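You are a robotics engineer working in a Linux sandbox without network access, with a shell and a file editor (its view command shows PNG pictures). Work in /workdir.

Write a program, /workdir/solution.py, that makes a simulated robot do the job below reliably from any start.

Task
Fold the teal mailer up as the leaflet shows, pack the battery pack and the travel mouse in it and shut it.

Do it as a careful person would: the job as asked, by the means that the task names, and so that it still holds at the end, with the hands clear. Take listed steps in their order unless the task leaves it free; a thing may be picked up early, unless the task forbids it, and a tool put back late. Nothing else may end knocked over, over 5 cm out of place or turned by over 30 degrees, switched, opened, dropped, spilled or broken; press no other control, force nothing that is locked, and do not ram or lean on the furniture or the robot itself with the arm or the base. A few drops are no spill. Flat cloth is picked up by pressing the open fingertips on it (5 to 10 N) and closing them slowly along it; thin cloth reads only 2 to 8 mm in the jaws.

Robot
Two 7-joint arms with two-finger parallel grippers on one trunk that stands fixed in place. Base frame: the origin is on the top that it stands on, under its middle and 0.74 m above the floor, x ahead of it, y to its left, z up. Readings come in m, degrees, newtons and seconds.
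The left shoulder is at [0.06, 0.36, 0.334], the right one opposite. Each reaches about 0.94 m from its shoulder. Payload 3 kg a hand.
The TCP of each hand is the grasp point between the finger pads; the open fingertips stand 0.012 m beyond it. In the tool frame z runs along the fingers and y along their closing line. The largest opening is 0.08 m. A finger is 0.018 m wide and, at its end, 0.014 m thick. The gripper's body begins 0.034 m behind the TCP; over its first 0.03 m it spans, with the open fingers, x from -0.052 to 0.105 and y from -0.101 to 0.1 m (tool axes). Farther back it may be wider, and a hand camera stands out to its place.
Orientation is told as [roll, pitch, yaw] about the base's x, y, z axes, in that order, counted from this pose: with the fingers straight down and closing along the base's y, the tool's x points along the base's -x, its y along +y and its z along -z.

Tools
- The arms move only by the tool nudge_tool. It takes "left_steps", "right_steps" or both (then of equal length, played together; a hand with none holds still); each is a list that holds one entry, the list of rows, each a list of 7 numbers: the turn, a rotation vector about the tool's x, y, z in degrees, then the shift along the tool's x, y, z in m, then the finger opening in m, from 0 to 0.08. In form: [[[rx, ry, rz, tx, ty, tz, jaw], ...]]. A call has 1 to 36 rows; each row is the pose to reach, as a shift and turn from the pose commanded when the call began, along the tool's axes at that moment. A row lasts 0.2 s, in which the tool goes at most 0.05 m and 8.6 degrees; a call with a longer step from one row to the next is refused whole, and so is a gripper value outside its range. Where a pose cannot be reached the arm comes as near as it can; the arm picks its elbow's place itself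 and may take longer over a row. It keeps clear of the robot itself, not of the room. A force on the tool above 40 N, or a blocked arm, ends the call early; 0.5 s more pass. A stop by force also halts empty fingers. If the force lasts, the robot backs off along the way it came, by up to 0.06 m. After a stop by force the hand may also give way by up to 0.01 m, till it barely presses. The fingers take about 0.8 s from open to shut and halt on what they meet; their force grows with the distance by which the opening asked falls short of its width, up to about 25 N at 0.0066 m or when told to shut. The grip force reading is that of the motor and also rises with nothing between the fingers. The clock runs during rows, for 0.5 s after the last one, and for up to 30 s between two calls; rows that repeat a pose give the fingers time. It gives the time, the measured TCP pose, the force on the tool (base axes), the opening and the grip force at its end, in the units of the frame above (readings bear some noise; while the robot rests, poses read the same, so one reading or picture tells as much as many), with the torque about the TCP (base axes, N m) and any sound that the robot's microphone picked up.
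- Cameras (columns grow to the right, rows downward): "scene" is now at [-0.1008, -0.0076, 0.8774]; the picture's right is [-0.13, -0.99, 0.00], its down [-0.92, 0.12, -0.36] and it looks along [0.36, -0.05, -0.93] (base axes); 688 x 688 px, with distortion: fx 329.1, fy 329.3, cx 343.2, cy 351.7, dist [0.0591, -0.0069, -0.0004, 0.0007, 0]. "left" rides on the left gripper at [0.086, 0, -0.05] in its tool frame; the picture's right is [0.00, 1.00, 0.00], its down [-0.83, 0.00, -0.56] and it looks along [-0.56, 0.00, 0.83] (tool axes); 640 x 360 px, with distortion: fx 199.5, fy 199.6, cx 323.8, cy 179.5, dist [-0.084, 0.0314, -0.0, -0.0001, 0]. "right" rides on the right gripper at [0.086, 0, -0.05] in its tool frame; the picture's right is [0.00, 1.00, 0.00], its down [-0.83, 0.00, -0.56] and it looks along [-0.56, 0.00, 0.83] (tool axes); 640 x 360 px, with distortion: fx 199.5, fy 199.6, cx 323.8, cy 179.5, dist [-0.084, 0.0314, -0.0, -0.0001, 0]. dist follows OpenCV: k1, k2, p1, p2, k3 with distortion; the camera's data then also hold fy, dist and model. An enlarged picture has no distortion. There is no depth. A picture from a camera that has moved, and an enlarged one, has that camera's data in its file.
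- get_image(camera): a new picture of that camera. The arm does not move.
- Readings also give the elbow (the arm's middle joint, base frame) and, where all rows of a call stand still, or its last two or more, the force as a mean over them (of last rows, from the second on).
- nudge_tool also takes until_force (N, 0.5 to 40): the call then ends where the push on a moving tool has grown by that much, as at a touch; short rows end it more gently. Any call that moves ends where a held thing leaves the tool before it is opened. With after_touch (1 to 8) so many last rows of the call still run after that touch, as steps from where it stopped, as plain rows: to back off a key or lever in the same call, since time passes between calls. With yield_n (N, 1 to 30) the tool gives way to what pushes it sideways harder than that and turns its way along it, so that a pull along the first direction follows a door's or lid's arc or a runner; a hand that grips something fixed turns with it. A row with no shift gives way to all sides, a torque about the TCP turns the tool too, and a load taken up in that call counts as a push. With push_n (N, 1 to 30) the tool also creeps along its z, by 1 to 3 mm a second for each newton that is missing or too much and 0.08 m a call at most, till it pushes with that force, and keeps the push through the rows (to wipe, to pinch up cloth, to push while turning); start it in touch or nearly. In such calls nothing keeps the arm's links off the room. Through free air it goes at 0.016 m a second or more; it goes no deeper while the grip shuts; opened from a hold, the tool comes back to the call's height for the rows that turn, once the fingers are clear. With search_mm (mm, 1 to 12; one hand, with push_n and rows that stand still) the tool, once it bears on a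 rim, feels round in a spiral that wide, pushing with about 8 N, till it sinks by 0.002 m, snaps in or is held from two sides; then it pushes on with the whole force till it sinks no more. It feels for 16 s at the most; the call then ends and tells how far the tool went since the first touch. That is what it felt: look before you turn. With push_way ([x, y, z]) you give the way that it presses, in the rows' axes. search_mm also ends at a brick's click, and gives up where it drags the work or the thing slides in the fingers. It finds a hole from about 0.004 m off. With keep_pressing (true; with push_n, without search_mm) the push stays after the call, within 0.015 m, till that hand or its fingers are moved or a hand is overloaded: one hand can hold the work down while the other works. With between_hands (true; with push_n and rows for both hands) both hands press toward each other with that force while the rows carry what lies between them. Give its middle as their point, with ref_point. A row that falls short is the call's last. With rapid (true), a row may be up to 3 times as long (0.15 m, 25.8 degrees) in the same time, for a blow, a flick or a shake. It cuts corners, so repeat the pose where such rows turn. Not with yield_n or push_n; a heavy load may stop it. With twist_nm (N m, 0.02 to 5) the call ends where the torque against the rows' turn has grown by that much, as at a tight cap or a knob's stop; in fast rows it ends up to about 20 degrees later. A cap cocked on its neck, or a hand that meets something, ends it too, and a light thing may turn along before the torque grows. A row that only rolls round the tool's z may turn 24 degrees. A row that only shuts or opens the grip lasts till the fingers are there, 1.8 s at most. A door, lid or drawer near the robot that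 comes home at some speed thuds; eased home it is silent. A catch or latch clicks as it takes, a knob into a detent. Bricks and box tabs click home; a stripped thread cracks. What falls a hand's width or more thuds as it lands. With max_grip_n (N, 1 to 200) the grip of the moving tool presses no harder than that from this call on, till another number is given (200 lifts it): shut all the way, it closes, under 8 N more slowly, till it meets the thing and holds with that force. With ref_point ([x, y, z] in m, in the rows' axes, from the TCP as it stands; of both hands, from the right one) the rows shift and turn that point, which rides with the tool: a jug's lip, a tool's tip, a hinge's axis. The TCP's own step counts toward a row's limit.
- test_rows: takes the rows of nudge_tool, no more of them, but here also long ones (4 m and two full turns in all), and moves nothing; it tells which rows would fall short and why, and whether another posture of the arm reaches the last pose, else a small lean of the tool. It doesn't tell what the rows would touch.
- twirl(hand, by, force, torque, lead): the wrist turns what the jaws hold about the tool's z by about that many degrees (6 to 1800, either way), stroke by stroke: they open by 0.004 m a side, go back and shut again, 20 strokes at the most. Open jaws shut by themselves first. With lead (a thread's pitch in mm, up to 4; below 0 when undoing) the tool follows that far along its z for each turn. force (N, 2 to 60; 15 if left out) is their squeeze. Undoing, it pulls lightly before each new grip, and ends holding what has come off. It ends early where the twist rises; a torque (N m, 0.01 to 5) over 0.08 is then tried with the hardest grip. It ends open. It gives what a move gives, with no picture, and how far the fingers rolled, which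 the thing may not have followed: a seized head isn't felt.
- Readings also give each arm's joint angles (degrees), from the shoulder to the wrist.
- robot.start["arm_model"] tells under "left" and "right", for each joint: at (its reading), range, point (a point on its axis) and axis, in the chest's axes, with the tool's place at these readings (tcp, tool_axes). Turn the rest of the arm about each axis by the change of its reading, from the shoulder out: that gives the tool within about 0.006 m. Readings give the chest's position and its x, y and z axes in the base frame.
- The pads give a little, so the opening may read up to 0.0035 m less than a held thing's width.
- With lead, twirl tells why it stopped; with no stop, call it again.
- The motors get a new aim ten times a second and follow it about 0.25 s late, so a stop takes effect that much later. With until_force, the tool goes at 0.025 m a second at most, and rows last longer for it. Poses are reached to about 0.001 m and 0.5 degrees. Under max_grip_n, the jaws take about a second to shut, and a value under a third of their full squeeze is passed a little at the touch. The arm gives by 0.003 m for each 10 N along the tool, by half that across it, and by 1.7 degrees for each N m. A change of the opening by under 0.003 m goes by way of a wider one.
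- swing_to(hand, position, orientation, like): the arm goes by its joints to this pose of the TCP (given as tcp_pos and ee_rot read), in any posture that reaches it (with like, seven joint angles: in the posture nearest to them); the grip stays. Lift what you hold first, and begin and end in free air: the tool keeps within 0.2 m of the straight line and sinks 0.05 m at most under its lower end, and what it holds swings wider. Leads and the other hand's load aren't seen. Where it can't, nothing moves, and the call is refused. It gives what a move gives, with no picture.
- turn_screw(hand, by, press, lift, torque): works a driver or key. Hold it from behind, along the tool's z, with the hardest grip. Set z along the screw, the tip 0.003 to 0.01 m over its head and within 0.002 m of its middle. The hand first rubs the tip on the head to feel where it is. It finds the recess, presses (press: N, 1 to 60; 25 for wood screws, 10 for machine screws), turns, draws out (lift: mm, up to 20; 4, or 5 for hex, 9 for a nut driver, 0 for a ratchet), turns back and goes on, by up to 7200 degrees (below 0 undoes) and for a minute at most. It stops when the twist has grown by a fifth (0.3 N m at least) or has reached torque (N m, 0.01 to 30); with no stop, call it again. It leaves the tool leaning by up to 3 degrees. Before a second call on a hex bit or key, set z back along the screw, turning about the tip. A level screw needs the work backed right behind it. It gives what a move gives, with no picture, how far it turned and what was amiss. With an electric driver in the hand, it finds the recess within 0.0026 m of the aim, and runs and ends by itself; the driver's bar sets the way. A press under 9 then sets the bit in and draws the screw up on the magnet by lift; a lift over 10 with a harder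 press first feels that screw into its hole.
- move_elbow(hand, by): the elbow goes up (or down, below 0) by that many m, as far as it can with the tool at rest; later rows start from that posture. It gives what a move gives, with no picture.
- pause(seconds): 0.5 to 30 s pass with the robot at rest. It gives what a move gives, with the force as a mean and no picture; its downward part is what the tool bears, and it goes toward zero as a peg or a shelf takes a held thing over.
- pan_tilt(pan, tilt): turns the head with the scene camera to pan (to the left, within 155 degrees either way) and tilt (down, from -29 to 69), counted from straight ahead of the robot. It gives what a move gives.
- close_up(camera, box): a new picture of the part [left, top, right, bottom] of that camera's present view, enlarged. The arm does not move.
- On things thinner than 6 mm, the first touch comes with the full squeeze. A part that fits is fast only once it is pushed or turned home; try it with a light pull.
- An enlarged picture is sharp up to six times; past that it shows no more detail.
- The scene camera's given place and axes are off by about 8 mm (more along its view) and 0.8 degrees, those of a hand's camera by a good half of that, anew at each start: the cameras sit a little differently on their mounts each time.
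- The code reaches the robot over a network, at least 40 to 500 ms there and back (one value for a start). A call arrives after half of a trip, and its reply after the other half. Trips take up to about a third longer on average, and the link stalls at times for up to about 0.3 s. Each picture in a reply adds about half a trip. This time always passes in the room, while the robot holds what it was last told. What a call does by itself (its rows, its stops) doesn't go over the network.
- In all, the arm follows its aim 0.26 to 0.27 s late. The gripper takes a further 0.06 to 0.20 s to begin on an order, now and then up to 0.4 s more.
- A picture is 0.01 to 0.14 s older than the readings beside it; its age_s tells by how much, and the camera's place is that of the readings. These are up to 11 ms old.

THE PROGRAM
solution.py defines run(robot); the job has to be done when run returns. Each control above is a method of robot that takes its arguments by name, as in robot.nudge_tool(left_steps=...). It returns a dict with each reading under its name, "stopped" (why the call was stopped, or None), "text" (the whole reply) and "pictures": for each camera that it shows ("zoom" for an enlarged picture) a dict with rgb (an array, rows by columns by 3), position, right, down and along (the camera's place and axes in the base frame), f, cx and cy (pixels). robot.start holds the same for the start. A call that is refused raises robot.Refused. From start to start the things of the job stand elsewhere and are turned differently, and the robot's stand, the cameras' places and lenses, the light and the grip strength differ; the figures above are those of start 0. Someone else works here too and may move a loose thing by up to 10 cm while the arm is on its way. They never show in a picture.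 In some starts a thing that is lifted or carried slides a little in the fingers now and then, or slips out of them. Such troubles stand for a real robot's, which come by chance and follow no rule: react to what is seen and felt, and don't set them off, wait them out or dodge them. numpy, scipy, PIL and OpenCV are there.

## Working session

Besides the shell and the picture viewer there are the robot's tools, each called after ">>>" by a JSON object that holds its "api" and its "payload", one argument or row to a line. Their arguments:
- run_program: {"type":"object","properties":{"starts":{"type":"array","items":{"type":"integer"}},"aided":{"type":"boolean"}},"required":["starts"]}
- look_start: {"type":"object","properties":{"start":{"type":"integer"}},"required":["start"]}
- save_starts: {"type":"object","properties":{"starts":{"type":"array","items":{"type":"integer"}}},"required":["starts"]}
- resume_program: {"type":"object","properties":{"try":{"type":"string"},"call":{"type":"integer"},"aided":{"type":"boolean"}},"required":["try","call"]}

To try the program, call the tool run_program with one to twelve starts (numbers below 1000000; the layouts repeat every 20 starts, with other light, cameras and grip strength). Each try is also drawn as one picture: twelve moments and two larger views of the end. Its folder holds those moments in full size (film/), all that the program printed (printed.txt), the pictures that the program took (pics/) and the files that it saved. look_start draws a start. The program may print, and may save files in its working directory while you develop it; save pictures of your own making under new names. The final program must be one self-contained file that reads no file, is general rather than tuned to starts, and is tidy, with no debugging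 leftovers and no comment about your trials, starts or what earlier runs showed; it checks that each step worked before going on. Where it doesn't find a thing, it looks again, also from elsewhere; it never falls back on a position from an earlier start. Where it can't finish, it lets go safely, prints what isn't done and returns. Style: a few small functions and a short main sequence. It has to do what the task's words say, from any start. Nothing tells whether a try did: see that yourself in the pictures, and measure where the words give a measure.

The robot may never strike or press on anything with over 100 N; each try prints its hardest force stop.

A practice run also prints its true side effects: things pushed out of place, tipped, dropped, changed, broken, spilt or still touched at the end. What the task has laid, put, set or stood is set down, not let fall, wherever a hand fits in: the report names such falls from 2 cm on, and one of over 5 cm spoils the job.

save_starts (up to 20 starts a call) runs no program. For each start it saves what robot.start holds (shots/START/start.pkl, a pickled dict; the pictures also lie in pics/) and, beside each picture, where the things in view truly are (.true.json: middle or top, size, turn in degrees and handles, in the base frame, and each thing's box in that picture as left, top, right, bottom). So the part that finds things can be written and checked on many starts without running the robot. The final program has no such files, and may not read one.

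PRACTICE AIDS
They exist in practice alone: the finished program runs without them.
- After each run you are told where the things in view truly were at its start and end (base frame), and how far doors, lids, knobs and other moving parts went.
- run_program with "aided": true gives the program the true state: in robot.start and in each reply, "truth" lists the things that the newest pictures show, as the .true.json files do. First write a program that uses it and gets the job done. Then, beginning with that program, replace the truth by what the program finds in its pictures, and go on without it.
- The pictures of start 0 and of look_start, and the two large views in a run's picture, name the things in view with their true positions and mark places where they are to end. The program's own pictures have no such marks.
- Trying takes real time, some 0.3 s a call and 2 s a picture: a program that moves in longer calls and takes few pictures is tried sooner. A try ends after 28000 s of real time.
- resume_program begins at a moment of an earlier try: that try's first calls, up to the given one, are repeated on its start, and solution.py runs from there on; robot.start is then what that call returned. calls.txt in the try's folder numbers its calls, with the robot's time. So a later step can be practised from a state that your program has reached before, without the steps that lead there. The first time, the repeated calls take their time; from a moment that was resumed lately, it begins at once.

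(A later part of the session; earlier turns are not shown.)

```bash
cd /workdir; sed -n 520,900p solution.py
```

```text
        scale = view.lens[0, 0] * MM / np.linalg.norm(self.frame().origin - view.place()[0])
        shadow, teal, rim = self.shadow(view, np.asarray, view.teal.shape), view.teal > TEAL, np.ones((2 * round(2 * scale) + 1,) * 2)
        return (np.sum(teal > cv2.dilate(shadow, rim)) + np.sum(teal < cv2.erode(shadow, rim)) * 0.15) / scale ** 2

    def scan(self, views, name):
        """Set a panel to the angle that suits the pictures best; where they don't tell, to the one expected."""
        def matched(angle):
            self[name] = angle
            seen = sum(len(self.edges(view, 0.8).owner) - self.misfit(view) / 35 for view in views)
            return seen - min(abs(angle - expected), 30) * 0.4

        expected = self[name]
        self[name] = max(range(-28, 130, 4), key=matched)

    def follow(self, views, changed):
        """Fit the state to new pictures; gives the support in the first of them."""
        for scanned in (changed, ()):
            self.fit(views, np.r_[8, 8, 3, np.where(np.abs(self.state[3:]) > 3, 5, 2) * self.loose])
            for name in scanned:
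                self.scan(views, name)
        return self.support(views[0])

    def lock(self, angles):
        """Note that some panels are held at these angles for good."""
        self.expect(angles)
        self.loose[[self.names.index(name) - 1 for name in angles]] = False

    def shadow(self, view, to_pixels, shape):
        """The mailer's silhouette, drawn where a function puts its corners."""
        image = np.zeros(shape, np.uint8)
        for turned, shift, outline in zip(*self.unfolded(self.state), self.outlines):
            cv2.fillPoly(image, [np.round(to_pixels(view.project((outline @ turned.T + shift) * MM))).astype(np.int32)], 1)
        return image

    def search(self, view):
        """Find the mailer, folded as far as it is, anywhere on the table; in doubt, turned as it was."""
        teal = (view.sample(view.teal, view.project(TABLE_GRID)) > TEAL).astype(np.float32)
        teal, best, was = cv2.copyMakeBorder(teal, 100, 100, 100, 100, cv2.BORDER_CONSTANT), (0, 0, 0), self.state[2]
        for yaw in range(0, 360, 3):
            self.put(Frame(PIVOT, yaw))
            shape = self.shadow(view, lambda p: (view.on_level(p, 0) - PIVOT)[:, 1::-1] / CELL + 100, (201, 201))
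            scores = cv2.matchTemplate(teal, 2.0 * shape.astype(np.float32) - cv2.dilate(shape, np.ones((9, 9))), cv2.TM_CCORR)
            best = max(best, (scores.max() / shape.sum() - abs(wrap(yaw - was)) / 1500, scores.argmax(), yaw))
        self.put(Frame(TABLE_GRID.reshape(-1, 3)[best[1]], best[2]))
        return best[0]


def colours(view):
    """Where a picture shows wood, neither wood nor card, the battery pack's colour, and the mouse's."""
    red, green, blue = np.moveaxis(view.rgb + 8, 2, 0)
    shades = np.dstack([np.log(green / red), np.log(blue / red), (green - blue) / np.maximum(red - blue, 8)])
    bench = view.sample(shades, view.project(TABLE_GRID[BENCH])).reshape(-1, 3)
    warm = np.vstack([bench[bench[:, 1] < -0.2], (-0.25, -0.55, 0.56)])
    wood = np.median(warm[warm[:, 1] < np.percentile(warm[:, 1], 10) + 0.2], 0)
    greener, bluer, yellower = np.moveaxis(shades - wood, 2, 0)
    redder, card = -yellower * (red - blue > 12), view.teal > TEAL      # a hue, which glare leaves as it is
    unlike = np.clip(np.maximum(np.hypot(greener, bluer) * 5 - 0.7, redder * 10 - 0.9), 0, 1)
    orange, pale = (redder > 0.1) & (redder < 0.35), (bluer > 0.25) & ~card & (green > 53)
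    return Colours(*np.float32([unlike < 0.2, unlike * ~card, orange, pale]))


class Table:
    """The table top, taken as the convex outline of the wood in the pictures."""

    def __init__(self, views):
        wood = np.any([view.sample(colours(view).wood, view.project(TABLE_GRID)) > 0.5 for view in views], 0)
        wood = cv2.morphologyEx(wood.astype(np.uint8), cv2.MORPH_OPEN, np.ones((7, 7)), borderValue=0)
        patches = cv2.connectedComponents(wood)[1]
        wood &= np.isin(patches, patches[BENCH])
        self.top = cv2.fillConvexPoly(np.zeros(wood.shape, np.float32), cv2.convexHull(cv2.findNonZero(wood)), 1)
        self.outline = cv2.convexHull(TABLE_GRID[wood > 0][:, :2].astype(np.float32))
        self.edge = np.percentile((TABLE_GRID[..., 0] * wood).max(0)[BENCH[1]], 70)
        self.free_edge = self.edge < 0.51      # whether the blank can be worked on while it hangs over the far edge

    def behind(self, view, pixels):
        """For rows of pixels, whether the table top is what lies behind them."""
        cells = (view.on_level(pixels.reshape(-1, 2), 0) - TABLE_GRID[0, 0])[:, 1::-1] / CELL
        return view.sample(self.top, cells.reshape(pixels.shape))

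    def margin(self, point):
        return cv2.pointPolygonTest(self.outline, (float(point[0]), float(point[1])), True)


def body(kind):
    """Points whose hull is an item, in mm: a block for the battery pack, a dome for the mouse."""
    if kind is BATTERY:
        return np.array([(x, y, z) for x in (-0.5, 0.5) for y in (-0.5, 0.5) for z in (0, 1)]) * kind[1:4]
    ring = np.array([(cos(a), sin(a)) for a in range(0, 360, 15)])
    ring = np.sign(ring) * np.abs(ring) ** 0.75 / 2
    layers = ((0.95, 0), (1.02, 0.5), (0.86, 0.82), (0.5, 1))
    return np.vstack([np.c_[ring * scale, np.full(len(ring), z)] for scale, z in layers]) * kind[1:4]


def outline_match(view, foreign, own, table, points):
    """How well the hull of some points matches a patch of an item's own colour, up to 1."""
    hull = cv2.convexHull(view.project(points).astype(np.float32))[:, 0]
    hull = np.vstack([hull, hull[:1]])
    run = np.r_[0, np.cumsum(np.linalg.norm(np.diff(hull, axis=0), axis=1))]
    rim = np.column_stack([np.interp(np.arange(80) * run[-1] / 80, run, part) for part in hull.T])
    sizes = np.array([0.2, 0.45, 0.7, 0.88, 0.97, 1.03, 1.12, 1.3])
    rings = rim.mean(0) + (rim - rim.mean(0)) * sizes[:, None, None]
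    cover, backed = view.sample(foreign, rings), table.behind(view, rings[5:])
    bare = ((1 - cover[5:]) * backed).mean() / max(backed.mean(), 0.6)
    return (cover[2:5].mean() + bare - 1) * min(1.0, 1.8 * view.sample(own, rings[:3]).mean())


def likely_spots(view, kind, foreign, own, table):
    """The few places on the table, in mm, where an item's colour stands alone."""
    above = view.project(TABLE_GRID + Z * kind.height * MM / 2)

    def mean(image, size):
        cells = (round(size * MM / CELL) // 2 * 2 + 1,) * 2
        return cv2.blur(view.sample(image, above) * table.top, cells) / np.maximum(cv2.blur(table.top, cells), 0.6)

    likely = mean(own, kind.width * 0.8) * np.sqrt(np.abs(mean(1 - foreign, kind.length * 1.6)))
    for _ in range(4):
        spot = TABLE_GRID.reshape(-1, 3)[likely.argmax()]
        likely[np.linalg.norm(TABLE_GRID - spot, axis=2) < 0.05] = -1
        yield spot / MM


def spot_item(view, kind, table, propped):
    """How well the best patch of a picture matches an item, flat or, if allowed, propped up; and its place."""
    seen = colours(view)
    own = seen.pale if kind is MOUSE else seen.orange

    def fit(guess, pitch=0, allowance=1.0):
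        def mismatch(place):
            return -allowance * outline_match(view, seen.foreign, own, table, (shape @ turn(Z, place[2]).T + (*place[:2], 0)) * MM)

        shape = body(kind) @ turn(Y, pitch).T
        shape -= shape[:, 0].mean(), 0, shape[:, 2].min()
        return minimize(mismatch, guess, method="Nelder-Mead", tol=0.3,
                        options={"initial_simplex": guess + np.diag([8, 8, 25, 0])[:, :3]})

    spots = likely_spots(view, kind, seen.foreign, own, table)
    best = min((fit(spot + Z * yaw) for spot in spots for yaw in (0, 60, 120)), key=lambda found: found.fun)
    if propped and 0.3 < -best.fun < 0.6:
        best = min(best, *(fit(best.x + Z * yaw, 28, 1.15) for yaw in range(0, 360, 45)), key=lambda found: found.fun)
    return -best.fun, Frame(best.x[:2] * MM, best.x[2])


class Eyes:
    """The cameras, and what they have shown of the table and the mailer."""

    def __init__(self, rig):
        self.rig, self.mailer = rig, Mailer()
        self.mounts = {camera: np.zeros(6) for camera in ("scene", *HANDS)}
        self.scene = self.table = None

    def view(self, camera):
        return View(self.rig.robot.get_image(camera=camera)["pictures"][camera], self.mounts[camera])

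    def zoom(self):
        """The scene camera's picture of the mailer, enlarged."""
        middle, half = self.scene.project(self.mailer.frame().at(0, 35, 30)), 0.34 * self.scene.lens[0, 0]
        box = np.clip(np.r_[middle - half, middle + half], 0, len(self.scene.teal)).astype(int).tolist()
        return View(self.rig.robot.close_up(camera="scene", box=box)["pictures"]["zoom"], self.mounts["scene"])

    def hover(self, hand, point, yaw):
        """A picture from a hand held over a point."""
        self.rig.swing(hand, (point, axes(Z, turn(Z, yaw * side_of(hand)) @ X)))
        return self.view(hand)

    def survey(self):
        """Find the flat blank and the table; pictures of the blank from several sides set the cameras right."""
        self.rig.stand_by(*HANDS)
        for attempt in tries("the flat mailer was not found"):
            if attempt:
                self.rig.robot.pan_tilt(pan=(0, 15, -15)[attempt], tilt=65)
            self.scene, *aside = map(self.view, self.mounts)
            if self.mailer.search(self.scene) < 0.5:
                continue
            middle, views = self.mailer.frame().at(0, 50), [self.zoom(), *aside]
            over = np.array([np.clip(middle[0] + 0.06, 0.36, 0.44), np.clip(middle[1], -0.1, 0.1), 0.18])
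            for hand in HANDS:
                views += [self.hover(hand, over, yaw) for yaw in (-30, 90)]
                self.rig.stand_by(hand)
            self.mailer.fit(views, np.r_[10, 10, 3, np.zeros(16)], list(self.mounts.values()))
            if min(self.mailer.support(views[0]), self.mailer.support(self.zoom())) > 0.3:
                break
        self.table = Table([self.scene, *aside])

    def look(self, *changed):
        """Where the mailer is now; the angles of the panels named are measured afresh."""
        mailer, expected = self.mailer, self.mailer.state.copy()
        for attempt in tries("the mailer is out of sight", 2):
            views = [self.view("scene") if attempt else self.zoom(), *map(self.view, HANDS)]
            support, nearby = mailer.follow(views, changed), mailer.state.copy()
            if support < 0.5:
                mailer.state = expected.copy()
                mailer.search(views[0])
                if mailer.follow(views, changed) < max(0.4, support + 0.03):
                    mailer.state = nearby
            if max(map(mailer.support, views)) > 0.1:
                return mailer.frame()
            mailer.state = expected.copy()

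    def find(self, kind):
        """An item's place on the table; if it isn't seen from where the hands stand by, they look around."""
        def views():
            yield map(self.view, self.mounts)
            for x, y, yaw in ((0.40, 0.10, 0), (0.36, 0.14, 90), (0.42, 0.34, -20)):
                for hand in HANDS:
                    view = self.hover(hand, np.array([x, y * side_of(hand), 0.27]), yaw)
                    self.rig.stand_by(hand)
                    yield [view]

        for propped in (False, kind is BATTERY):
            for batch in views():
                match, item = max((spot_item(view, kind, self.table, propped) for view in batch), key=lambda found: found[0])
                if match > 0.6:
                    return item
        raise Trouble(f"the {kind.name} was not found")

    def is_packed(self, kind):
        """Whether enough of an item's colour shows inside the mailer."""
        view, box = self.zoom(), self.mailer.frame()
        inside = box.origin + np.moveaxis(np.mgrid[-78:79:2, -50:51:2, 20:21][..., 0], 0, 2) @ box.R.T * MM
        own = colours(view).pale if kind is MOUSE else colours(view).orange
        return view.sample(own, view.project(inside)).sum() * 4 > 0.45 * kind.length * kind.width


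def work_place(table, hand=None):
    """Where the mailer is worked on: the end for that hand turned forward, the flat lid over the edge or short of it."""
    side = side_of(hand) if hand else 0
    if hand and not table.free_edge:
        return Frame((table.edge - 0.28, -0.02 * side), -90 - 35 * side)
    return Frame((min(table.edge - 0.072, 0.38 if hand else 0.40), 0.065 * side), -90 - 35 * side)


def landing(pose):
    """The way straight down to just above a pose, slowing as it gets near."""
    return [shifted(pose, Z * height * MM) for height in (70, 48, 33, 23, 16, 11, 7, 4)]


def raised(hand, pose, by):
    """A pose higher up, moved away from the arm's base as far as the elbow needs it."""
    away = (pose[0] - pose[1][:, 2] * 0.21 - SHOULDER[hand]) * (1, 1, 0)
    return shifted(pose, Z * by + unit(away) * max(0.0, NEAREST + 0.015 - np.linalg.norm(away)))


def bring(rig, hand, pose, start=np.zeros(3)):
    """Take a hand from wherever it is to just above a pose, coming in from the side if asked."""
    rig.swing(hand, raised(hand, shifted(pose, start), HOVER))
    rig.go(hand, *landing(pose))


def withdraw(rig, *hands, height=0.16):
    rig.move({h: [shifted(rig.pose(h), Z * 0.02), raised(h, rig.pose(h), max(0.02, height - rig.pose(h)[0][2]))]
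              for h in hands})


def on_flap(crease, out, angle, reach):
    """The point of a flap's outer face that far from its crease, with the flap raised by that angle."""
    along, outward = out * cos(angle) + Z * sin(angle), out * sin(angle) - Z * cos(angle)
    return crease + (Z * CARD / 2 + along * reach + outward * CARD / 2) * MM


class Flap:
    """A short flap that lies flat, and where the shut fingertips go, by its angle, to fold it."""

    def __init__(self, crease, out, length, aside, camera=1, lean=12):
        self.crease, self.out, self.length, self.aside, self.lean = crease, out, length, aside, lean
        self.upright, self.toe = axes(Z, camera * out), (-camera * HALF_WIDE, 0, TIP)

    def at_edge(self, at, gap=0.0):
        R = leaning(self.upright, (self.aside, np.interp(at, [4, 9], [0, 16])), (self.out, np.interp(at, [8, 20], [0, self.lean])))
        return (*placed(on_flap(self.crease, self.out, at, self.length + gap), R, self.toe), 0.0)

    def under(self, at, lowest=4.6, aside=8, lean=None):
        lean = self.lean if lean is None else lean
        R = leaning(self.upright, (self.aside, np.interp(at, [20, 50], [0, aside])), (self.out, lean))
        edge = on_flap(self.crease, self.out, at, self.length)
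        overlap = min(np.interp(at, [25, 50], [7, 11]), edge[2] / MM - lowest) * MM
        toe = edge - (Z * cos(lean) + self.out * sin(lean)) * overlap
        if at >= 90 - lean:
            toe = on_flap(self.crease, self.out, at, self.length - 11)
        return (*placed(toe, R, self.toe), 0.0)


def lever_up(rig, hand, flap, first, last, lowest):
    """Feel for a flap's edge with the side of the fingers, and raise it from one angle to another."""
    start = flap.under(first, lowest, aside=0)
    rig.go(hand, shifted(start, flap.out * 0.008), shifted(start, flap.out * 0.003), step=0.003)
    rig.push(hand, -flap.out, 5, 1.6)
    slip = rig.aim(hand)[0] - start[0]
    way = [shifted(flap.under(at, lowest, aside=0), slip) for at in range(first + 2, last + 2, 2)]
    rig.go(hand, *way, push_way=-flap.out, push_n=5)
    return slip


def lift_overhang(rig, hand, flap):
    """Raise a flap whose edge sticks out beyond the table."""
    rig.go(hand, *landing(shifted(flap.under(0), flap.out * 0.008)))
    lever_up(rig, hand, flap, 0, 20, -7)


def lift_from_table(rig, hand, flap, newtons):
    """Raise a flap's edge by friction till its crease takes a set, then get the fingertips under it."""
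    height = 1.6 * MM
    rig.go(hand, *landing(flap.at_edge(0, 12)))
    rig.go(hand, shifted(flap.at_edge(0, 12), Z * height), shifted(flap.at_edge(0, 8), Z * height), step=0.0015)
    height += 1.1 * MM + TIP - rig.pose(hand)[0][2]
    rig.go(hand, shifted(flap.at_edge(0, 3), Z * height), step=0.001)
    rig.push(hand, -flap.out, newtons)
    slip = rig.aim(hand)[0] - flap.at_edge(0)[0]
    angles = (0, 1, 2, 3, *np.arange(4, 9.5, 0.5), 10.5, 12, 14, 16, 18, *range(20, 45, 3))
    rig.go(hand, *[shifted(flap.at_edge(at, -min(at / 15, 0.6)), slip) for at in angles], push_way=-flap.out, push_n=newtons)
    rig.go(hand, shifted(rig.pose(hand), flap.out * 0.022), shifted(flap.under(16), (flap.out + Z) * 0.008), step=0.008)
    flap.crease = flap.crease + flap.out * (lever_up(rig, hand, flap, 16, 32, 4.6) @ flap.out)


def drag(rig, box, by):
    """Slide the flat blank along by pressing trailing fingers on it; it follows most of the way."""
    spot = max((box.at(0, y, CARD) for y in (45, 165)), key=lambda point: min(point[0], 0.16))
    hand = other(nearer_hand(spot))
    bring(rig, hand, (*standing(spot, leaning(axes(Z, -X), (X, 30))), WIDE_OPEN))
    rig.push(hand, -Z, 6, 1.2)
    rig.go(hand, shifted(rig.aim(hand), by), step=0.003, push_way=-Z, push_n=10)
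    withdraw(rig, hand)
    rig.stand_by(hand)


def raise_front_wall(rig, box, hand):
    """Grip the front wall where it sticks out beyond the table and bend it up; tells whether it is held."""
    def grasp(at):
        return by_front_wall(box.side(hand), at)(box)

    below = (*shifted(grasp(37), -Z * 0.021), 0.036)
    rig.swing(hand, shifted(below, Z * HOVER - box.y * 0.02))
    rig.go(hand, shifted(below, Z * 0.04 - box.y * 0.036), shifted(below, -box.y * 0.036), step=0.016)
    rig.go(hand, below, grasp(37), step=0.008)
    rig.grip(hand, 0.0)
    if rig.gap(hand) > 0.0045:     # weak jaws can only shut once the crease has been worked to and fro
        rig.go(hand, *[grasp(at) for at in (*range(41, 78, 4), *range(73, 36, -4))])
    if rig.holds(hand, CARD):
        rig.go(hand, *[grasp(at) for at in (*np.linspace(41, 118, 18), *np.linspace(112, 90, 5))])
    return rig.holds(hand, CARD)


def lift_front_wall(rig, box, hand):
    """Bend the front wall up on the table, far enough to be gripped, while the other hand holds the floor down."""
    holder, s = other(hand), box.side(hand)
    flap = Flap(box.at(-32 * s, -HALF_DEEP), -box.y, WALL, -s * box.x, camera=-1, lean=3)
    press_floor(rig, box, holder, 78, 28, WIDE_OPEN, lean=24)
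    rig.swing(hand, shifted(flap.at_edge(0, 12), Z * HOVER))
    lift_from_table(rig, hand, flap, 12)
    way = [flap.under(at, aside=0, lean=np.interp(at, [55, 105], [3, 18])) for at in np.linspace(38, 112, 14)]
    rig.go(hand, *way)
    rig.go(hand, *way[-3:0:-2])
    withdraw(rig, holder, hand)
    rig.stand_by(holder, hand)


def crease_front_wall(rig, box, hand):
    """Fold the front wall far over and keep it there, so that it springs back to upright."""
    flap = Flap(box.at(32 * box.side(hand), -HALF_DEEP), -box.y, WALL, box.x)
    way = [flap.under(at, aside=0, lean=np.interp(at, [60, 140], [-12, 14])) for at in np.linspace(45, 151, 19)]
    before = shifted(way[0], flap.out * 0.012)
    rig.swing(hand, raised(hand, before, HOVER))
    rig.go(hand, *landing(before)[:4], before, *way)
    rig.wait(25)
    rig.go(hand, *way[-3:2:-2], raised(hand, way[4], 0.07))


def take(rig, hand, pose, outside=np.zeros(3)):
    """Grip a wall from above, coming down that far to the side to which it leans; tells whether it is held."""
    above = shifted(pose, outside)
    rig.swing(hand, raised(hand, above, HOVER))
    if rig.go(hand, (*shifted(above, Z * 0.05), 0.075), above, (*pose, 0.06), step=0.016):
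        rig.grip(hand, 0.0)
    return rig.holds(hand, CARD)


def carry(rig, hand, grasp, box, goal, lift=0.012):
    """Take the mailer, gripped by a wall, to a goal; far round it goes clockwise, clear of the robot's mast."""
    spin = (box.yaw - goal.yaw) % 360
    if 80 < spin < 280:
        stops = [Frame(PIVOT, box.yaw - a) for a in np.linspace(0, spin, 30)]
    else:
```

```bash
cd /workdir; n=$(grep -n '^def pick' solution.py | cut -d: -f1); sed -n "900,${n}p" solution.py; cat dev/dry.py | head -40; cat dev/d5.py; cat dev/aid.py
```

```text
    else:
        stops = [Frame(box.origin + (goal.origin - box.origin) * part, box.yaw - wrap(spin) * part) for part in (0.25, 0.5, 0.75)]
    lift += np.clip(rig.pose(hand)[0][2] - grasp(box)[0][2], 0, 0.02)
    rig.go(hand, *[shifted(grasp(place), Z * lift) for place in (box, *stops, goal)], step=0.015, carrying=True)
    p, R = rig.aim(hand)
    rig.go(hand, (np.r_[p[:2], grasp(goal)[0][2]], R), step=0.003, until_force=12)


def by_front_wall(camera, at=90, aside=25, reach=40.5):
    """A grip on the front wall, raised by that angle, with the camera towards that end."""
    def grasp(box):
        along = Z * sin(at) - box.y * cos(at)
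        return box.at(aside * camera, -HALF_DEEP - 2 * sin(at), CARD / 2) + along * reach * MM, axes(along, camera * box.x)
    return grasp


def let_go(rig, hand):
    rig.grip(hand, 0.07)
    withdraw(rig, hand)


def fold_front_ear(rig, box, hand):
    """Sweep the standing ear round with the fingertips low down, so that the wall doesn't tip."""
    s = box.side(hand)

    def toe(at, z=16):
        along, outward = s * box.x * cos(at) + box.y * sin(at), s * box.x * sin(at) - box.y * cos(at)
        R = leaning(axes(Z, outward), (outward, np.interp(at, [20, 100], [-3, 12])))
        point = box.at(s * EAR_CREASE, -HALF_DEEP - 1.5, z + 2) + (along * 34 + outward * CARD / 2) * MM
        return (*placed(point, R, TOE), 0.0)

    before = -box.y * 0.028
    rig.swing(hand, shifted(toe(0, 120), before))
    rig.go(hand, shifted(toe(0, 40), before), step=0.016)
    rig.go(hand, shifted(toe(0), before), *[toe(at) for at in np.linspace(0, 165, 29)], step=0.008)
    rig.go(hand, *[toe(at) for at in np.linspace(155, 75, 11)], toe(75, 90))


def fold_back_ear(rig, box, hand, overhanging):
    s = box.side(hand)
    flap = Flap(box.at(EAR_CREASE * s, 76), s * box.x, EAR, box.y)
    above = shifted(flap.under(0), flap.out * 0.008 + Z * 0.09)
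    if distance(rig.pose(hand)[0], above[0]) > 0.2:
        rig.swing(hand, above)
    rig.go(hand, above)
    if overhanging:
        lift_overhang(rig, hand, flap)
    else:
        lift_from_table(rig, hand, flap, 8)
    way = [flap.under(at) for at in np.linspace(32, 162, 20)]
    rig.go(hand, *way)
    rig.go(hand, *way[-3:6:-2])


def crease_back_wall(rig, box, hand):
    """Turn the back wall up once by its folded ear, so that the lid stays clear of the table."""
    def grasp(at):
        point = box.at(EAR_CREASE * box.side(hand), HALF_DEEP, CARD / 2) + turn(box.x, at) @ (box.y * 40 + Z * 43) * MM
        return point, leaning(axes(Z, -box.y), (box.y, 40 - 0.68 * at))

    if take(rig, hand, grasp(0)):
        rig.go(hand, *[grasp(at) for at in np.linspace(4, 70, 17)])
        rig.go(hand, *[grasp(at) for at in np.linspace(64, 34, 7)])
    let_go(rig, hand)


def scoop_path(box, hand):
    """Where the open hand goes, by the angle of the back wall, with the tuck's edge on its farther pad."""
    s = box.side(hand)
    upright = axes(Z, s * box.x)
    far = np.sign(upright[:, 1] @ box.y)

    def pose(at, jaw=0.07, aside=0.0):
        R = leaning(upright, (s * box.x, aside), (box.y, np.interp(at, [0, 2.1, 7.4, 51.6, 90], [20, 24, 30, 30, 0])))
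        depth = np.interp(at, [7.5, 10, 20, 60, 90], [7, 8, 9, 12, 24])
        point = on_flap(box.at(-15 * s, HALF_DEEP), box.y, at, LID_END) + Z * 1.2 * MM
        return (*placed(point, R, (0, far * jaw / 2, TIP - depth * MM)), jaw)
    return pose


def crease_side_flap(rig, box, hand, overlap):
    """While the other hand holds the mailer by a wall, get under the long side flap and bend it up once."""
    holder, s = other(hand), box.side(hand)
    out, length = s * box.x, OUTER + WALL_TOP + INNER

    def toe(at):
        R = leaning(axes(Z, -out), (out, np.interp(at, [50, 95], [45, 35])))
        reach = length - np.interp(at, [8, 25], [12, overlap])
        return (*placed(on_flap(box.at(s * SIDE_CREASE, -6), out, at, reach), R, (HALF_WIDE, 0, TIP)), 0.0)

    held, before = rig.aim(holder), shifted(toe(8), out * 0.035)
    rig.swing(hand, shifted(before, Z * HOVER))
    rig.go(hand, *landing(before)[:5], before)
    rig.go(holder, shifted(held, Z * 0.04), step=0.012)
    rig.go(hand, toe(8), step=0.01)
    if not rig.go(holder, shifted(held, Z * 0.004), held, step=0.006, until_force=20):
        rig.grip(holder, 0.03)     # the wall has slid down in the jaws, which take it afresh
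        rig.go(holder, held, step=0.006)
        rig.grip(holder, 0.0)
    rig.push(holder, -Z, 10, keep_pressing=True)
    rig.go(hand, *[toe(at) for at in np.linspace(10, 91, 21)])
    rig.go(hand, *[toe(at) for at in np.linspace(85, 35, 7)], shifted(toe(35), out * 0.03), shifted(toe(35), out * 0.03 + Z * 0.09))


def press_floor(rig, box, hand, x, y, jaw, lean=0):
    """Hold the blank down with open fingers, the hand leaning towards the lid if asked."""
    bring(rig, hand, (*standing(box.at(x * box.side(hand), y, CARD), leaning(axes(Z, box.y), (box.y, lean))), jaw))
    rig.hold_down(hand)
    rig.holder = hand


def on_top(box, hand, x, y, z, camera, forward, outward):
    """The pose that stands one finger on an upright edge, the rest of the hand well out of the way."""
    s = box.side(hand)
    R = leaning(axes(Z, camera * box.y), (-box.y, forward), (s * box.x, outward))
    inner = -np.sign(R[:, 1] @ box.x * s)
    return (*placed(box.at(s * x, y, z), R, (-camera * HALF_WIDE, inner * (WIDE_OPEN + FINGER) / 2, TIP)), WIDE_OPEN)


def raise_lid(rig, box, hand, lying):
    """Scoop the lid up by its far edge, from the angle at which it lies, and grip it; tells whether it is held."""
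    path, start = scoop_path(box, hand), 0 if lying < 8 else lying - 5
    bring(rig, hand, shifted(path(start), box.y * 0.008))
    rig.go(hand, shifted(path(start), box.y * 0.008), step=0.003)
    if start == 0:
        rig.push(hand, -box.y, 5, 2.4)
        slip = rig.aim(hand)[0] - path(0)[0]
        rig.go(hand, *[shifted(path(at), slip) for at in np.linspace(0.5, 7.4, 12)], push_way=-box.y, push_n=5)
    rig.go(hand, *[path(at) for at in np.linspace(max(start, 10.4), 95, 28)])
    rig.go(hand, *[path(95, 0.07 - 0.062 * part, 35 * part) for part in np.linspace(0.1, 1, 10)])
    rig.grip(hand, 0.0)
    return rig.holds(hand, CARD)


def pin_back_wall(rig, box, hand):
    """Hand the raised back wall over to the other hand, which stands on its ear, and bend the lid out of the way."""
    holder = other(hand)
    rest = on_top(box, holder, EAR_CREASE - 2, 33, 58, 1, 15, 12)
    rig.go(holder, shifted(rest, Z * 0.016 - box.y * 0.015), shifted(rest, Z * 0.008), shifted(rest, Z * 0.004), step=0.012)
    rig.hold_down(holder, 14, box.side(hand) * box.x * 0.005)
    rig.grip(hand, 0.07)
    rig.push(holder, -Z, 20, 1.0, keep_pressing=True)
    held = rig.aim(hand)
    rig.go(hand, shifted(held, box.y * 0.035), shifted(held, box.y * 0.11 - Z * 0.012), shifted(held, box.y * 0.05), step=0.012)
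    withdraw(rig, hand, height=0.27)
    ease_back_wall(rig, box, holder, 5)


def roll_side_wall(rig, box, hand):
    s = box.side(hand)
    out, y, R = s * box.x, -10, axes(Z, -box.y)
    length = OUTER + WALL_TOP + INNER
    inward = -np.sign(R[:, 1] @ out)

    def inner_finger(point, jaw, across, lean=0.0):
        return (*placed(point, leaning(R, (out, lean)), (0, inward * (jaw / 2 + across), TIP)), jaw)

    def rising(at):
        return inner_finger(on_flap(box.at(s * SIDE_CREASE, y), out, at, length - 14), 0.0, FINGER, np.interp(at, [40, 75], [20, 0]))

    def rolling(at):
        top = box.at(s * np.interp(at, [0, 90], [SIDE_CREASE, SIDE_CREASE - WALL_TOP]), y, OUTER)
        point = on_flap(top, out, 90 + at, np.interp(at, [0, 90, 130], [51, 50, 42]))
        if at <= 90:
            return inner_finger(point, np.interp(at, [40, 90], [0, 0.06]), np.interp(at, [70, 90], [FINGER, 5 * MM]))
        outer_pad = np.interp(at, [90, 105, 120, 135], [104, 98, 94, 92])
        return inner_finger(point, (outer_pad - s * box.local(point)[0]) * MM, 0)

    start = shifted(rising(22), out * 0.03)
    rig.swing(hand, shifted(start, Z * HOVER))
    rig.go(hand, shifted(start, Z * 0.06), start, step=0.016)
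    rig.go(hand, *[rising(at) for at in np.linspace(22, 90, 18)], step=0.01)
    rig.go(hand, *[rolling(at) for at in np.linspace(5, 90, 18)])
    if not rig.go(hand, *[rolling(at) for at in np.linspace(95, 145, 11)]):
        rig.go(hand, rolling(145))


def by_side_wall(hand, y=-10, z=42):
    return lambda box: (box.at(box.side(hand) * EAR_CREASE, y, z), axes(Z, -box.y))


def pinch_side_wall(rig, box, hand, holder):
    """Pinch the double wall together; rocking the hand outward draws the inner wall's tabs up over the floor."""
    out = box.side(hand) * box.x
    middle, upright = by_side_wall(hand, z=35)(box)

    def pinch(jaw, lean):
        R = leaning(upright, (out, lean))
        return (*placed(middle + out * 0.005, R, (0, np.sign(R[:, 1] @ out) * max(jaw, 0.011) / 2, 0)), jaw)

    for attempt in tries("an inner wall did not come down against its outer wall", 8):
        lean = 9 + 3 * (attempt % 3)
        for way in ([pinch(0.028, 0)] * 3, [pinch(0.02, -2), *[pinch(0.0, -2)] * 5, *[pinch(0.0, lean)] * 2]):
            through = rig.go(hand, *way, step=0.003, spin=2.5)
            if holder and not rig.bears_down(holder):     # off its ear, the finger would only bend that
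                leave_back_ear(rig, box, holder)
                holder = None
            if not through:
                rig.go(hand, *way[-2:])
        rig.go(hand, *[pinch(0.0, 0)] * 3, spin=3)
        if rig.gap(hand) < 0.0115:
            return


def ease_back_wall(rig, box, holder, by):
    """Let the back wall out a little, so that the side wall's top passes inside it."""
    rig.go(holder, *[shifted(rig.aim(holder), box.y * by * MM * min(1, row / 4)) for row in range(8)],
           push_way=-Z, push_n=11, keep_pressing=True)


def seat_tabs(rig, box, hand, holder=None):
    """Press on the double wall's top with the palm and slacken the pinch, till the tabs click home."""
    p, R = rig.aim(hand)
    rig.go(hand, (p, R, 0.013), (p, R), (p - Z * 0.004, R), step=0.002)
    for slack in (0.0075, 0.0085, 0.0075, 0.009):
        rig.push(hand, -Z, 3, 2.4)
        rig.grip(hand, 0.0)
        for jaw in (slack, 0.0125):
            rig.go(hand, *[(*rig.aim(hand), jaw)] * 12, push_way=-Z, push_n=25)
        if rig.pose(hand)[0][2] < 0.0287:
            return
        if holder and rig.bears_down(holder):
            rig.push(hand, -Z, 2, 1.0)
            ease_back_wall(rig, box, holder, 2)
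    raise Trouble("the tabs of an inner wall did not go into their slots")


def hold_wall_top(rig, box, hand):
    """Go from gripping the finished wall to bearing down on it with one finger."""
    rest = on_top(box, hand, EAR_CREASE, -15, OUTER + CARD, -1, 3, 6)
    rig.go(hand, (*rig.pose(hand), 0.03), (*shifted(rig.pose(hand), Z * 0.055), 0.05), step=0.012)
    rig.go(hand, shifted(rest, Z * 0.02), shifted(rest, Z * 0.01), shifted(rest, Z * 0.005), step=0.012)
    rig.hold_down(hand, 16)


def rise(rig, hand, aside):
    """Lift a hand off the mailer, set it upright and take it above the lid without hooking a wing."""
    p, R = rig.pose(hand)
    upright = axes(Z, R[:, 0])
    rig.go(hand, (p + Z * 0.018, R), (p + Z * 0.05 + aside, R), (p + Z * 0.11 + aside, upright),
           (p * (1, 1, 0) + Z * 0.26 + aside, upright), step=0.02)


def leave_back_ear(rig, box, hand):
    rise(rig, hand, box.side(hand) * box.x * 0.025 - box.y * 0.02)
    rig.stand_by(hand)


def refold_back_ear(rig, box, hand):
    """Push the raised back wall's ear in again with one finger; where it sticks out, it jams the side flap."""
    way = [on_top(box, hand, *point, -1, 10, 16) for point in ((130, 14, 130), (130, 14, 44), (95, 14, 44), (74, 18, 44))]
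    rig.swing(hand, way[0])
    rig.go(hand, *way, step=0.007)
    rig.wait(4)
    rig.go(hand, *way[-2::-1], step=0.012)


def hand_room(pose, post):
    """How near the corners of a hand's body and its camera come to an upright axis."""
    corners = pose[0] + np.array([[0, 0.1, -0.07], [0, -0.1, -0.07], [0.1, 0, -0.06]]) @ pose[1].T
    return min(distance(corner, post) for corner in corners)


def least_lean(hand, item, kind, camera):
    """The most upright grasp pose with the camera on that side for which the robot leaves room, and its lean."""
    mast_room = MAST_ROOM[hand != nearer_hand(item.origin)]
    for lean in (0, *range(16, 42, 4)):
        pose = placed(item.at(0, 0, kind.low + 3 * sin(lean)), leaning(axes(Z, camera), (-camera, lean)))
        wrist = item.origin - camera * 0.21 * sin(lean)
        if (distance(wrist, SHOULDER[hand]) > NEAREST - 0.03 * (lean > 0) and past_mast(SHOULDER[hand], wrist) > mast_room
                and hand_room(pose, SHOULDER[other(hand)]) > BASE_ROOM):
            return pose, lean
    return None, None


def item_grasps(item, kind):
    """The grasps on an item, handiest first; close to a base or to the mast an arm has to lean the hand."""
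    found = []
    for hand in HANDS:
        for quarter in range(0, 4, 2 if kind.length > 70 else 1):
            camera = turn(Z, 90 * quarter) @ item.x
            (pose, lean), roll = least_lean(hand, item, kind, camera), wrist_roll(hand, item.origin, camera)
            if pose and -170 < roll < 100 and distance(item.origin, SHOULDER[hand]) < 0.64:
                crowding = max(0.0, 0.15 - hand_room(pose, np.zeros(3)))
                cost = lean + abs(roll) / 6 + 5 * (quarter % 2) + 600 * crowding + 60 * (hand != nearer_hand(item.origin))
                found.append((cost, Grasp(hand, pose, kind.length if quarter % 2 else kind.width, lean)))
    return [grasp for _, grasp in sorted(found, key=lambda entry: entry[0])]


def leave_item(rig, hand):
    """Open up and go; the swing keeps the elbow in, which a long straight rise near the base would not."""
    rig.grip(hand, WIDE_OPEN)
    rig.go(hand, shifted(rig.aim(hand), -rig.aim(hand)[1][:, 2] * 0.045))
    rig.stand_by(hand)


def way_round(hand, start, goal):
    """An item's way round that arm's base: the places that it passes, and how it is turned at each."""
    base = SHOULDER[hand] * (1, 1, 0)
    further = unit(start - base) * distance(goal, base) - (start - base)
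    for part in np.linspace(0, 1, 9):
        R = turn(Z, part * wrap(heading(goal - base) - heading(start - base)))
        yield base + R @ (start - base + further * part ** 0.7), R


def free_spot(hand, kind, table, start, near, keep_off, neighbours, radii=(NEAREST + 0.008,)):
    """A place round that arm's base for an item: near a point, at given distances from others, not past its neighbours."""
    base = SHOULDER[hand] * (1, 1, 0)

    def merit(spot):
        way = list(way_round(hand, start, spot))[3:]
        on_table = 3 * (table.margin(spot) - kind.length * MM / 2 - 0.008)
        room = min(0.012, on_table, *(distance(spot, p) - gap for p, gap in keep_off),
                   *(distance(place, p) - 0.1 for place, _ in way for p in neighbours))
< truncated lines 315-340 >
...(box.at(kind.place, 2, CARD + 9 + kind.low), axes(Z, -box.y))
    beside = placed(box.at(0, -20, 34 + kind.low) + out * 0.215, inside[1])
    over = shifted(inside, Z * 0.06)
    way = [shifted(grasp.pose, Z * 0.034), beside, shifted(beside, Z * 0.038), shifted(over, -box.y * 0.02), over]
    rig.go(hand, *way, step=0.02, carrying=True)
    if not rig.holds(hand, kind.width):
        return leave_item(rig, hand)
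    rig.go(hand, shifted(inside, Z * 0.01), inside, step=0.008, until_force=10)
    if rig.pose(hand)[0][2] > inside[0][2] + (45 - kind.height) * MM and rig.holds(hand, kind.width):
        rig.go(hand, *way[::-1], step=0.02)
        return set_down(rig, grasp)
    rig.grip(hand, kind.width * MM + 0.005)
    rig.go(hand, shifted(inside, Z * 0.07), shifted(inside, Z * 0.08 - box.y * 0.03),
           shifted(inside, Z * 0.08 + out * 0.17 - box.y * 0.02), step=0.016)
    rig.stand_by(hand)


def out_from_under_lid(box, hand):
    """The way from a grip on the finished front wall to where the hand is clear of the lid."""
    p, R = by_front_wall(box.side(hand), aside=42, reach=47)(box)
    back = leaning(R, (-box.y, 15))
    return [(p, R, WIDE_OPEN)] + [(p + (Z * up - box.y * away) * MM, back, WIDE_OPEN) for away, up in ((22, 4), (30, 45), (35, 110))]


def crease_tuck(rig, box, hand, lid, tuck):
    """Grip the tuck's corner from the side, at the angles at which it stands, and twist it forward about its crease."""
    s = box.side(hand)
    hinge = box.at(48 * s, HALF_DEEP + 5, HINGE)

    def holding(lid, tuck, jaw=0.0, away=0.0):
        up = turn(box.x, lid + tuck) @ Z
        wrist = s * box.x * sin(50) + up * cos(50)
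        point = hinge + (turn(box.x, lid) @ Z * LID + up * 24 + wrist * away) * MM
        return (*placed(point, axes(wrist, up)), jaw)

    rig.swing(hand, holding(lid, tuck, away=110))
    rig.go(hand, *[holding(lid, tuck, WIDE_OPEN, away) for away in (100, 50, 0)], step=0.014)
    rig.grip(hand, 0.0)
    # The lid is leant back meanwhile, so that the tuck passes behind the other hand.
    way = [holding(np.interp(at, [20, 75], [-8, -22]), at) for at in np.linspace(tuck, 104, 22)]
    rig.go(hand, *way, step=0.012)
    rig.go(hand, *way[-2:-11:-2], holding(-7, 57), step=0.008)
    rig.grip(hand, 0.03)
    rig.go(hand, holding(-7, 57, 0.03, 40), shifted(holding(-7, 57, 0.03, 50), (s * box.x + Z) * 0.04), step=0.016)


def fold_wing(rig, box, hand):
    """Push the wing round with one finger, then pinch it against the lid with the other behind."""
    s = box.side(hand)
    out = s * box.x
    R = axes(out * sin(62) + Z * cos(62), Z)
    front = -np.sign(R[:, 1] @ box.y)

    def pushing(at):
        reach, flex = np.interp(at, [0, 70, 100, 170], [34, 42, 34, 27]), np.interp(at, [0, 30, 60, 100], [0, 7, 7, 0])
        x = WING_CREASE + reach * cos(at) + CARD / 2 * sin(at)
        y = HALF_DEEP - reach * sin(at) + CARD / 2 * cos(at) - flex
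        pad = y + np.interp(at, [80, 100], [FINGER / MM, 0])
        jaw = max(0.0, np.interp(at, [100, 135], [62, HALF_DEEP + CARD / 2]) - pad) * MM
        return (*placed(box.at(s * x, pad, 128), R, (HALF_WIDE, front * jaw / 2, TIP)), jaw)

    start = shifted(pushing(0), box.y * 0.028)
    rig.swing(hand, shifted(start, out * 0.09 + Z * 0.03))
    rig.go(hand, (*shifted(start, out * 0.07 + Z * 0.02), 0.0), start, step=0.016)
    rig.go(hand, *[pushing(at) for at in np.linspace(0, 90, 16)], step=0.01)
    if not rig.go(hand, *[pushing(at) for at in np.linspace(94, 165, 19)], *[pushing(165)] * 3):
        rig.go(hand, *[pushing(165)] * 4)
    rig.wait(6)
    rig.go(hand, *[pushing(at) for at in np.linspace(156, 98, 7)], shifted(pushing(98), out * 0.1), step=0.016)


class Lid:
    """Where an open hand goes to work the lid, by the lid's angle from upright and the tuck's from the lid."""

    def __init__(self, box, hand):
        self.box, self.hinge = box, box.at(-15 * box.side(hand), HALF_DEEP + 1, HINGE)
        self.upright = axes(Z, box.side(hand) * box.x)

    def on_card(self, start, angle, reach):
        return start + turn(self.box.x, angle) @ (Z * reach + self.box.y * CARD / 2) * MM

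    def touching(self, point, rearward, lean, jaw):
        R = leaning(self.upright, (-self.box.y, lean))
        return (*placed(point, R, (0, np.sign(R[:, 1] @ self.box.y) * rearward, TIP)), jaw)

    def tipping(self, lid):
        return self.touching(self.on_card(self.hinge, lid, 92), WIDE_OPEN / 2, -18, WIDE_OPEN)

    def straddling(self, lid, tuck, reach=35):
        on_tuck = self.on_card(self.hinge + turn(self.box.x, lid) @ Z * LID * MM, lid + tuck, reach)
        span = self.on_card(self.hinge, lid, 57) - on_tuck
        jaw = np.linalg.norm(span)
        return self.touching(on_tuck, -jaw / 2, np.degrees(np.arcsin(span[2] / jaw)), jaw)

    def pressing(self, lid):
        return self.touching(self.on_card(self.hinge, lid, 57), 0.036, np.interp(lid, [66, 90], [14, -6]), 0.072)

    def lifting(self, at):
        return self.touching(self.on_card(self.hinge, at, 126), FINGER, 22, 0.0)


def hold_from_side(rig, box, hand):
    """Bear down on a side wall with the hand nearly level, clear of the lid."""
    out = box.side(hand) * box.x
    rest = (*placed(box.at(0, -12, RIM) + out * 88.5 * MM, axes(out * sin(75) + Z * cos(75), Z), TOE), 0.0)
    rig.swing(hand, shifted(rest, out * 0.08 + Z * 0.04))
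    rig.go(hand, shifted(rest, out * 0.04 + Z * 0.015), shifted(rest, Z * 0.01), shifted(rest, Z * 0.004), step=0.01)
    rig.hold_down(hand, 18)


def tuck_in(rig, lid, hand, standing):
    """Tip the lid forward with one finger, fold the tuck with the other; tells whether it went behind the front wall."""
    holder = other(hand)
    tipping = [lid.tipping(at) for at in np.linspace(standing - 13, 48, 18)]
    folding = [lid.straddling(48 + (tuck - 58) / 17, tuck) for tuck in np.linspace(58, 109, 18)]
    rig.swing(hand, shifted(tipping[0], Z * HOVER))
    rig.go(hand, tipping[0], step=0.012)
    for way in (tipping, folding):
        if not rig.go(hand, *way, step=0.007):
            rig.hold_down(holder, 18)
            rig.go(hand, *way[9:], step=0.007)
    for fold in (109, 116, 123):
        if not rig.bears_down(holder):
            rig.hold_down(holder, 18)
        if fold > 109:
            rig.go(hand, lid.straddling(51, fold - 7)[:2], *[lid.straddling(51, fold)] * 3, step=0.004)
        way = [lid.straddling(at, np.interp(at, [67, 76], [fold, 100]), np.interp(at, [52, 67, 76], [35, 31, 22]))[:2]
               for at in np.linspace(52, 76, 16)]
        if rig.go(hand, *way, until_force=11):
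            return rig.go(hand, *[lid.pressing(at) for at in (76, 76, 76, 78, 80)], step=0.004)
    return False


def shut_lid(rig, box, hand, standing):
    """Bring the lid down from the angle at which it stands, and keep it pressed till its creases have set."""
    lid, holder = Lid(box, hand), other(hand)
    inside = tuck_in(rig, lid, hand, standing)
    rig.go(holder, *[shifted(rig.pose(holder), by) for by in (Z * 0.006, Z * 0.02 + box.side(holder) * box.x * 0.07)], step=0.01)
    if inside:
        rig.go(hand, *[lid.pressing(at) for at in np.linspace(82, 88, 4)])
        rig.hold_down(hand, 14, -box.y * 0.004)
        rig.wait(20)
    rig.go(hand, (*shifted(rig.pose(hand), Z * 0.03), 0.072), step=0.004)
    withdraw(rig, hand, height=0.2)


def reopen_lid(rig, box, hand):
    """Get the fingertips under a tuck that has stayed outside, and push the lid back till it stays upright."""
    way = [Lid(box, hand).lifting(at) for at in np.linspace(80, 0, 21)]
    before, after = shifted(way[0], -box.y * 0.035), shifted(way[-1], -box.y * 0.1)
    rig.swing(hand, shifted(before, Z * HOVER))
    rig.go(hand, before, *way, step=0.012)
    rig.go(hand, after, shifted(after, Z * 0.06), step=0.016)
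    rig.stand_by(hand)


def pick(rig, eyes, kind, choose):
import sys; sys.path.insert(0,'/workdir/dev')
from mock import Mock
exec(''.join(open('/workdir/dev/%s.py'%f).read() for f in ('head','base','vision','items','steps','job')))
def trace(*a,**k): pass
peek=note=trace
_kh=Rig.keep_holding
def kh(s,mv):
    f=s.force; s.force=lambda h:np.array([0,0,25.]); _kh(s,mv); del s.force  # Rig.force
Rig.keep_holding=kh
m=Mock(); rig=Rig(m); Rig.holds=lambda s,h,t: s.jaw[h]==0 and s.pose(h)[0][2]<.235
class FT:
    free_edge=True
    def __init__(s,e): s.edge=e
    def margin(s,p): return min(s.edge-p[0],.54-p[1],p[1]+.66)
class FE(Eyes):
    def view(s,c): return None
    def look(s,*ch):
        if 'front wall' in ch and s.mailer['front wall']>50: s.mailer['front wall']=88
        return s.mailer.frame()
    def find(s,k): return ITEMS[k]
    def is_packed(s,k): return k in PACKED
ITEMS={}; PACKED=set(); CUR=[None]
def spot_item(v,k,t,p=0): CUR[0]=k; return 1,ITEMS[k]
_si,_li,_dr=shift_item,lay_in,drag
def shift_item(rig,item,g,goal):
    _si(rig,item,g,goal); b=SHOULDER[g.hand]; ITEMS[CUR[0]]=Frame(goal,item.yaw+heading(goal-b)-heading(item.origin-b)); print('  shift',CUR[0].name,g.hand,g.lean,goal.round(3))
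def lay_in(rig,box,g,k): _li(rig,box,g,k); PACKED.add(k)
def drag(rig,box,by): _dr(rig,box,by); eyes.mailer.put(Frame(box.origin+by*.75,box.yaw))
_ss=seat_tabs
def seat_tabs(*a):
    try: _ss(*a)
    except Trouble: pass
eyes=FE(rig)
exec(open(sys.argv[1]).read())
eyes.table=FT(.428); eyes.mailer.put(Frame((.213,-.109),78)); ITEMS.update({BATTERY:Frame((.313,.149),-175),MOUSE:Frame((.255,-.48),186)})
rig.stand_by(*HANDS)
for name,stage in STAGES[1:]:
    stage(rig,eyes); m.report(name[:10])
give_up(rig)

# ---------------------------------------------------------------- dev overlay (logging only)
import pickle, builtins, traceback
from PIL import Image
def log(*a):
    with open('log.txt','a') as f: builtins.print(*a,file=f)
def print(*a): log(*a); builtins.print(*a)
np.set_printoptions(precision=4,suppress=True,linewidth=200)
def trace(tag,rig,h):
    l=rig.now; d=(np.array(l[h+'_tcp_pos'])-rig.aim(h)[0])*1000
    log(f"{tag} t={l['time_s']:.0f} {h[0]} p{l[h+'_tcp_pos']} d{d.round(1)} F{l[h+'_contact_force']} g{l[h+'_finger_gap']} q{np.round(l[h+'_joint angles']).astype(int)}")
TRUTH={}; PICS={}; NP=[0]; CALLS=[0]; AIDED=[False]
NAME=lambda k:k.replace('lid wing','wing').replace('tuck flap','tuck')
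def angles(T): return {NAME(t['name'][12:]):t['now'] for t in T if 'now' in t and 'mailer' in t['name']}
def short(k): return ''.join(w[0] for w in k.split()).upper() if ' ' in k else k
LAST={}
def ang(T):
    m=[t for t in T if t['name']=='teal mailer']; A=angles(T); ch={k:v for k,v in A.items() if abs(v-LAST.get(k,0))>1.5}; LAST.update(ch)
    return ' '.join(f"{short(k)}={v:.0f}" for k,v in sorted(ch.items()))+(f"  @{m[0]['centre'][:2]} {m[0]['yaw']:.0f}"+(f" tilt{m[0]['tilt']}" if m[0]['tilt'] else '') if m else '')
def keep(rig,tag,pics,T):
    NP[0]+=1; name='p%02d'%NP[0]; Image.fromarray(list(pics.values())[0]['rgb']).save(name+'.png')
    pickle.dump(dict(pictures=pics,tag=tag,truth=T,reply={k:v for k,v in rig.now.items() if k not in('pictures','truth','text')}),open(name+'.pkl','wb')); return name
def peek(rig,cam='scene'):
    if not AIDED[0]: return
    r=rig.robot.get_image(camera=cam); T=r.get('truth',[]); log(' ',keep(rig,'peek',r['pictures'],T),cam[0],ang(T))
class Spy:
    def __init__(s,robot): s._r=robot; s.start=robot.start; s.Refused=robot.Refused; s.ey=0
    def __getattr__(s,name):
        def call(**k):
            try: r=getattr(s._r,name)(**k)
            except s.Refused as e: log('REFUSED',name,str(e)[:200]); raise
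            CALLS[0]+=1; PICS.update(r.get('pictures') or {}); TRUTH.update({t['name']:t for t in r.get('truth',[])})
            if r.get('stopped') and 'as much as was asked' not in r['stopped']: log('STOP',r.get('time_s'),'#%d'%CALLS[0],name,r['stopped'][:150])
            if name in('nudge_tool','swing_to'):
                extra=[x for x in r['text'].split('\n') if x and not x.startswith(('left_','right_','time_s','chest','head pan','left joints','right joints','stopped','stops so far')) and 'so far' not in x]
                if extra and name=='nudge_tool': log('TXT',r['time_s'],' | '.join(extra)[:200])
                y=r['left_elbow'][1]
                if y>.415 and abs(y-s.ey)>.01: log('ELBOW',round(r['time_s']),r['left_elbow'],np.round(r['left_joint angles']).astype(int))
                s.ey=y
            return r
        return call
PARTS={'left inner wall':(-.1854,0),'right inner wall':(.1854,0),'left outer wall':(-.1203,0),'right outer wall':(.1203,0),'back wall':(0,.0835)}
def true_box(r):
    T={t['name'][12:]:t for t in r['truth'] if 'teal mailer' in t['name']}; m=T['']; A=[(0,0)];B=[m['centre'][:2]]
    for k,v in PARTS.items():
        if k in T and abs(T[k]['now'])<2 and T[k]['centre'][2]<.004: A.append(v);B.append(T[k]['centre'][:2])
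    A=np.array(A)@[1,1j];B=np.array(B)@[1,1j]
    if len(A)<3: return Frame(m['centre'],m['yaw'])
    w=np.sum((B-B.mean())*np.conj(A-A.mean()));w/=abs(w);c=B.mean()-w*A.mean()
    return Frame([c.real,c.imag],np.degrees(np.angle(w)))
def note(tag,kind,match,f):
    t=TRUTH.get(kind.name); e=''
    if t: T=Frame(t['centre'],t['yaw']+90*(kind is MOUSE)); e='err %s %.0f'%(T.local(f.origin)[:2].round(1),wrap(2*(f.yaw-T.yaw))/2)
    log(' ',tag,kind.name,'%.2f'%match,f.origin[:2].round(3),round(f.yaw),e)
_look,_find,_follow,_survey=Eyes.look,Eyes.find,Mailer.follow,Eyes.survey; SUP=[]
def follow(s,*a): v=_follow(s,*a); SUP.append(round(v,2)); return v
def look(s,*ch):
    PICS.clear(); TRUTH.clear(); SUP.clear(); before=s.mailer.state.copy(); f=_look(s,*ch); T=list(TRUTH.values()); e=''
    name=keep(s.rig,('look',ch,before,s.mailer.state.copy(),s.mailer.loose.copy(),{k:v.copy() for k,v in s.mounts.items()}),dict(PICS),T)
    if 'teal mailer' in TRUTH:
        t=true_box(dict(truth=T)); e='err%s'%np.r_[t.local(f.origin)[:2],wrap(f.yaw-t.yaw)].round(1)
        e+=''.join(' !%s%+.0f'%(short(k),s.mailer[k]-v) for k,v in angles(T).items() if abs(s.mailer[k]-v)>(3 if k in ch else 9))
    else: e='%s %.0f'%(f.origin[:2].round(3),f.yaw)
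    log(' ',name,'LOOK t=%.0f #%d'%(s.rig.now['time_s'],CALLS[0]),SUP,' '.join('%s~%.0f'%(short(k),s.mailer[k]) for k in ch),e,'|',ang(T)); return f
def find(s,kind):
    PICS.clear(); f=_find(s,kind); note('find '+keep(s.rig,'find',dict(PICS),list(TRUTH.values())),kind,0,f); return f
def survey(s): _survey(s); log('edge %.3f'%s.table.edge,s.mailer.state[:3].round(1))
Eyes.look,Eyes.find,Mailer.follow,Eyes.survey=look,find,follow,survey
def staged(name,f):
    def g(rig,eyes):
        log('==',name,rig.now['time_s'],'#%d'%CALLS[0]); pickle.dump((eyes.mailer.state,eyes.mailer.loose,eyes.mounts,eyes.table and eyes.table.__dict__,CALLS[0]),open('stage%d.pkl'%[n for n,_ in STAGES].index(name),'wb')); f(rig,eyes)
    return name,g
STAGES=tuple(staged(*s) for s in STAGES); _run=run
def run(robot):
    AIDED[0]='truth' in robot.start
    try: _run(Spy(robot))
    except Exception: print(traceback.format_exc()[-900:])
```

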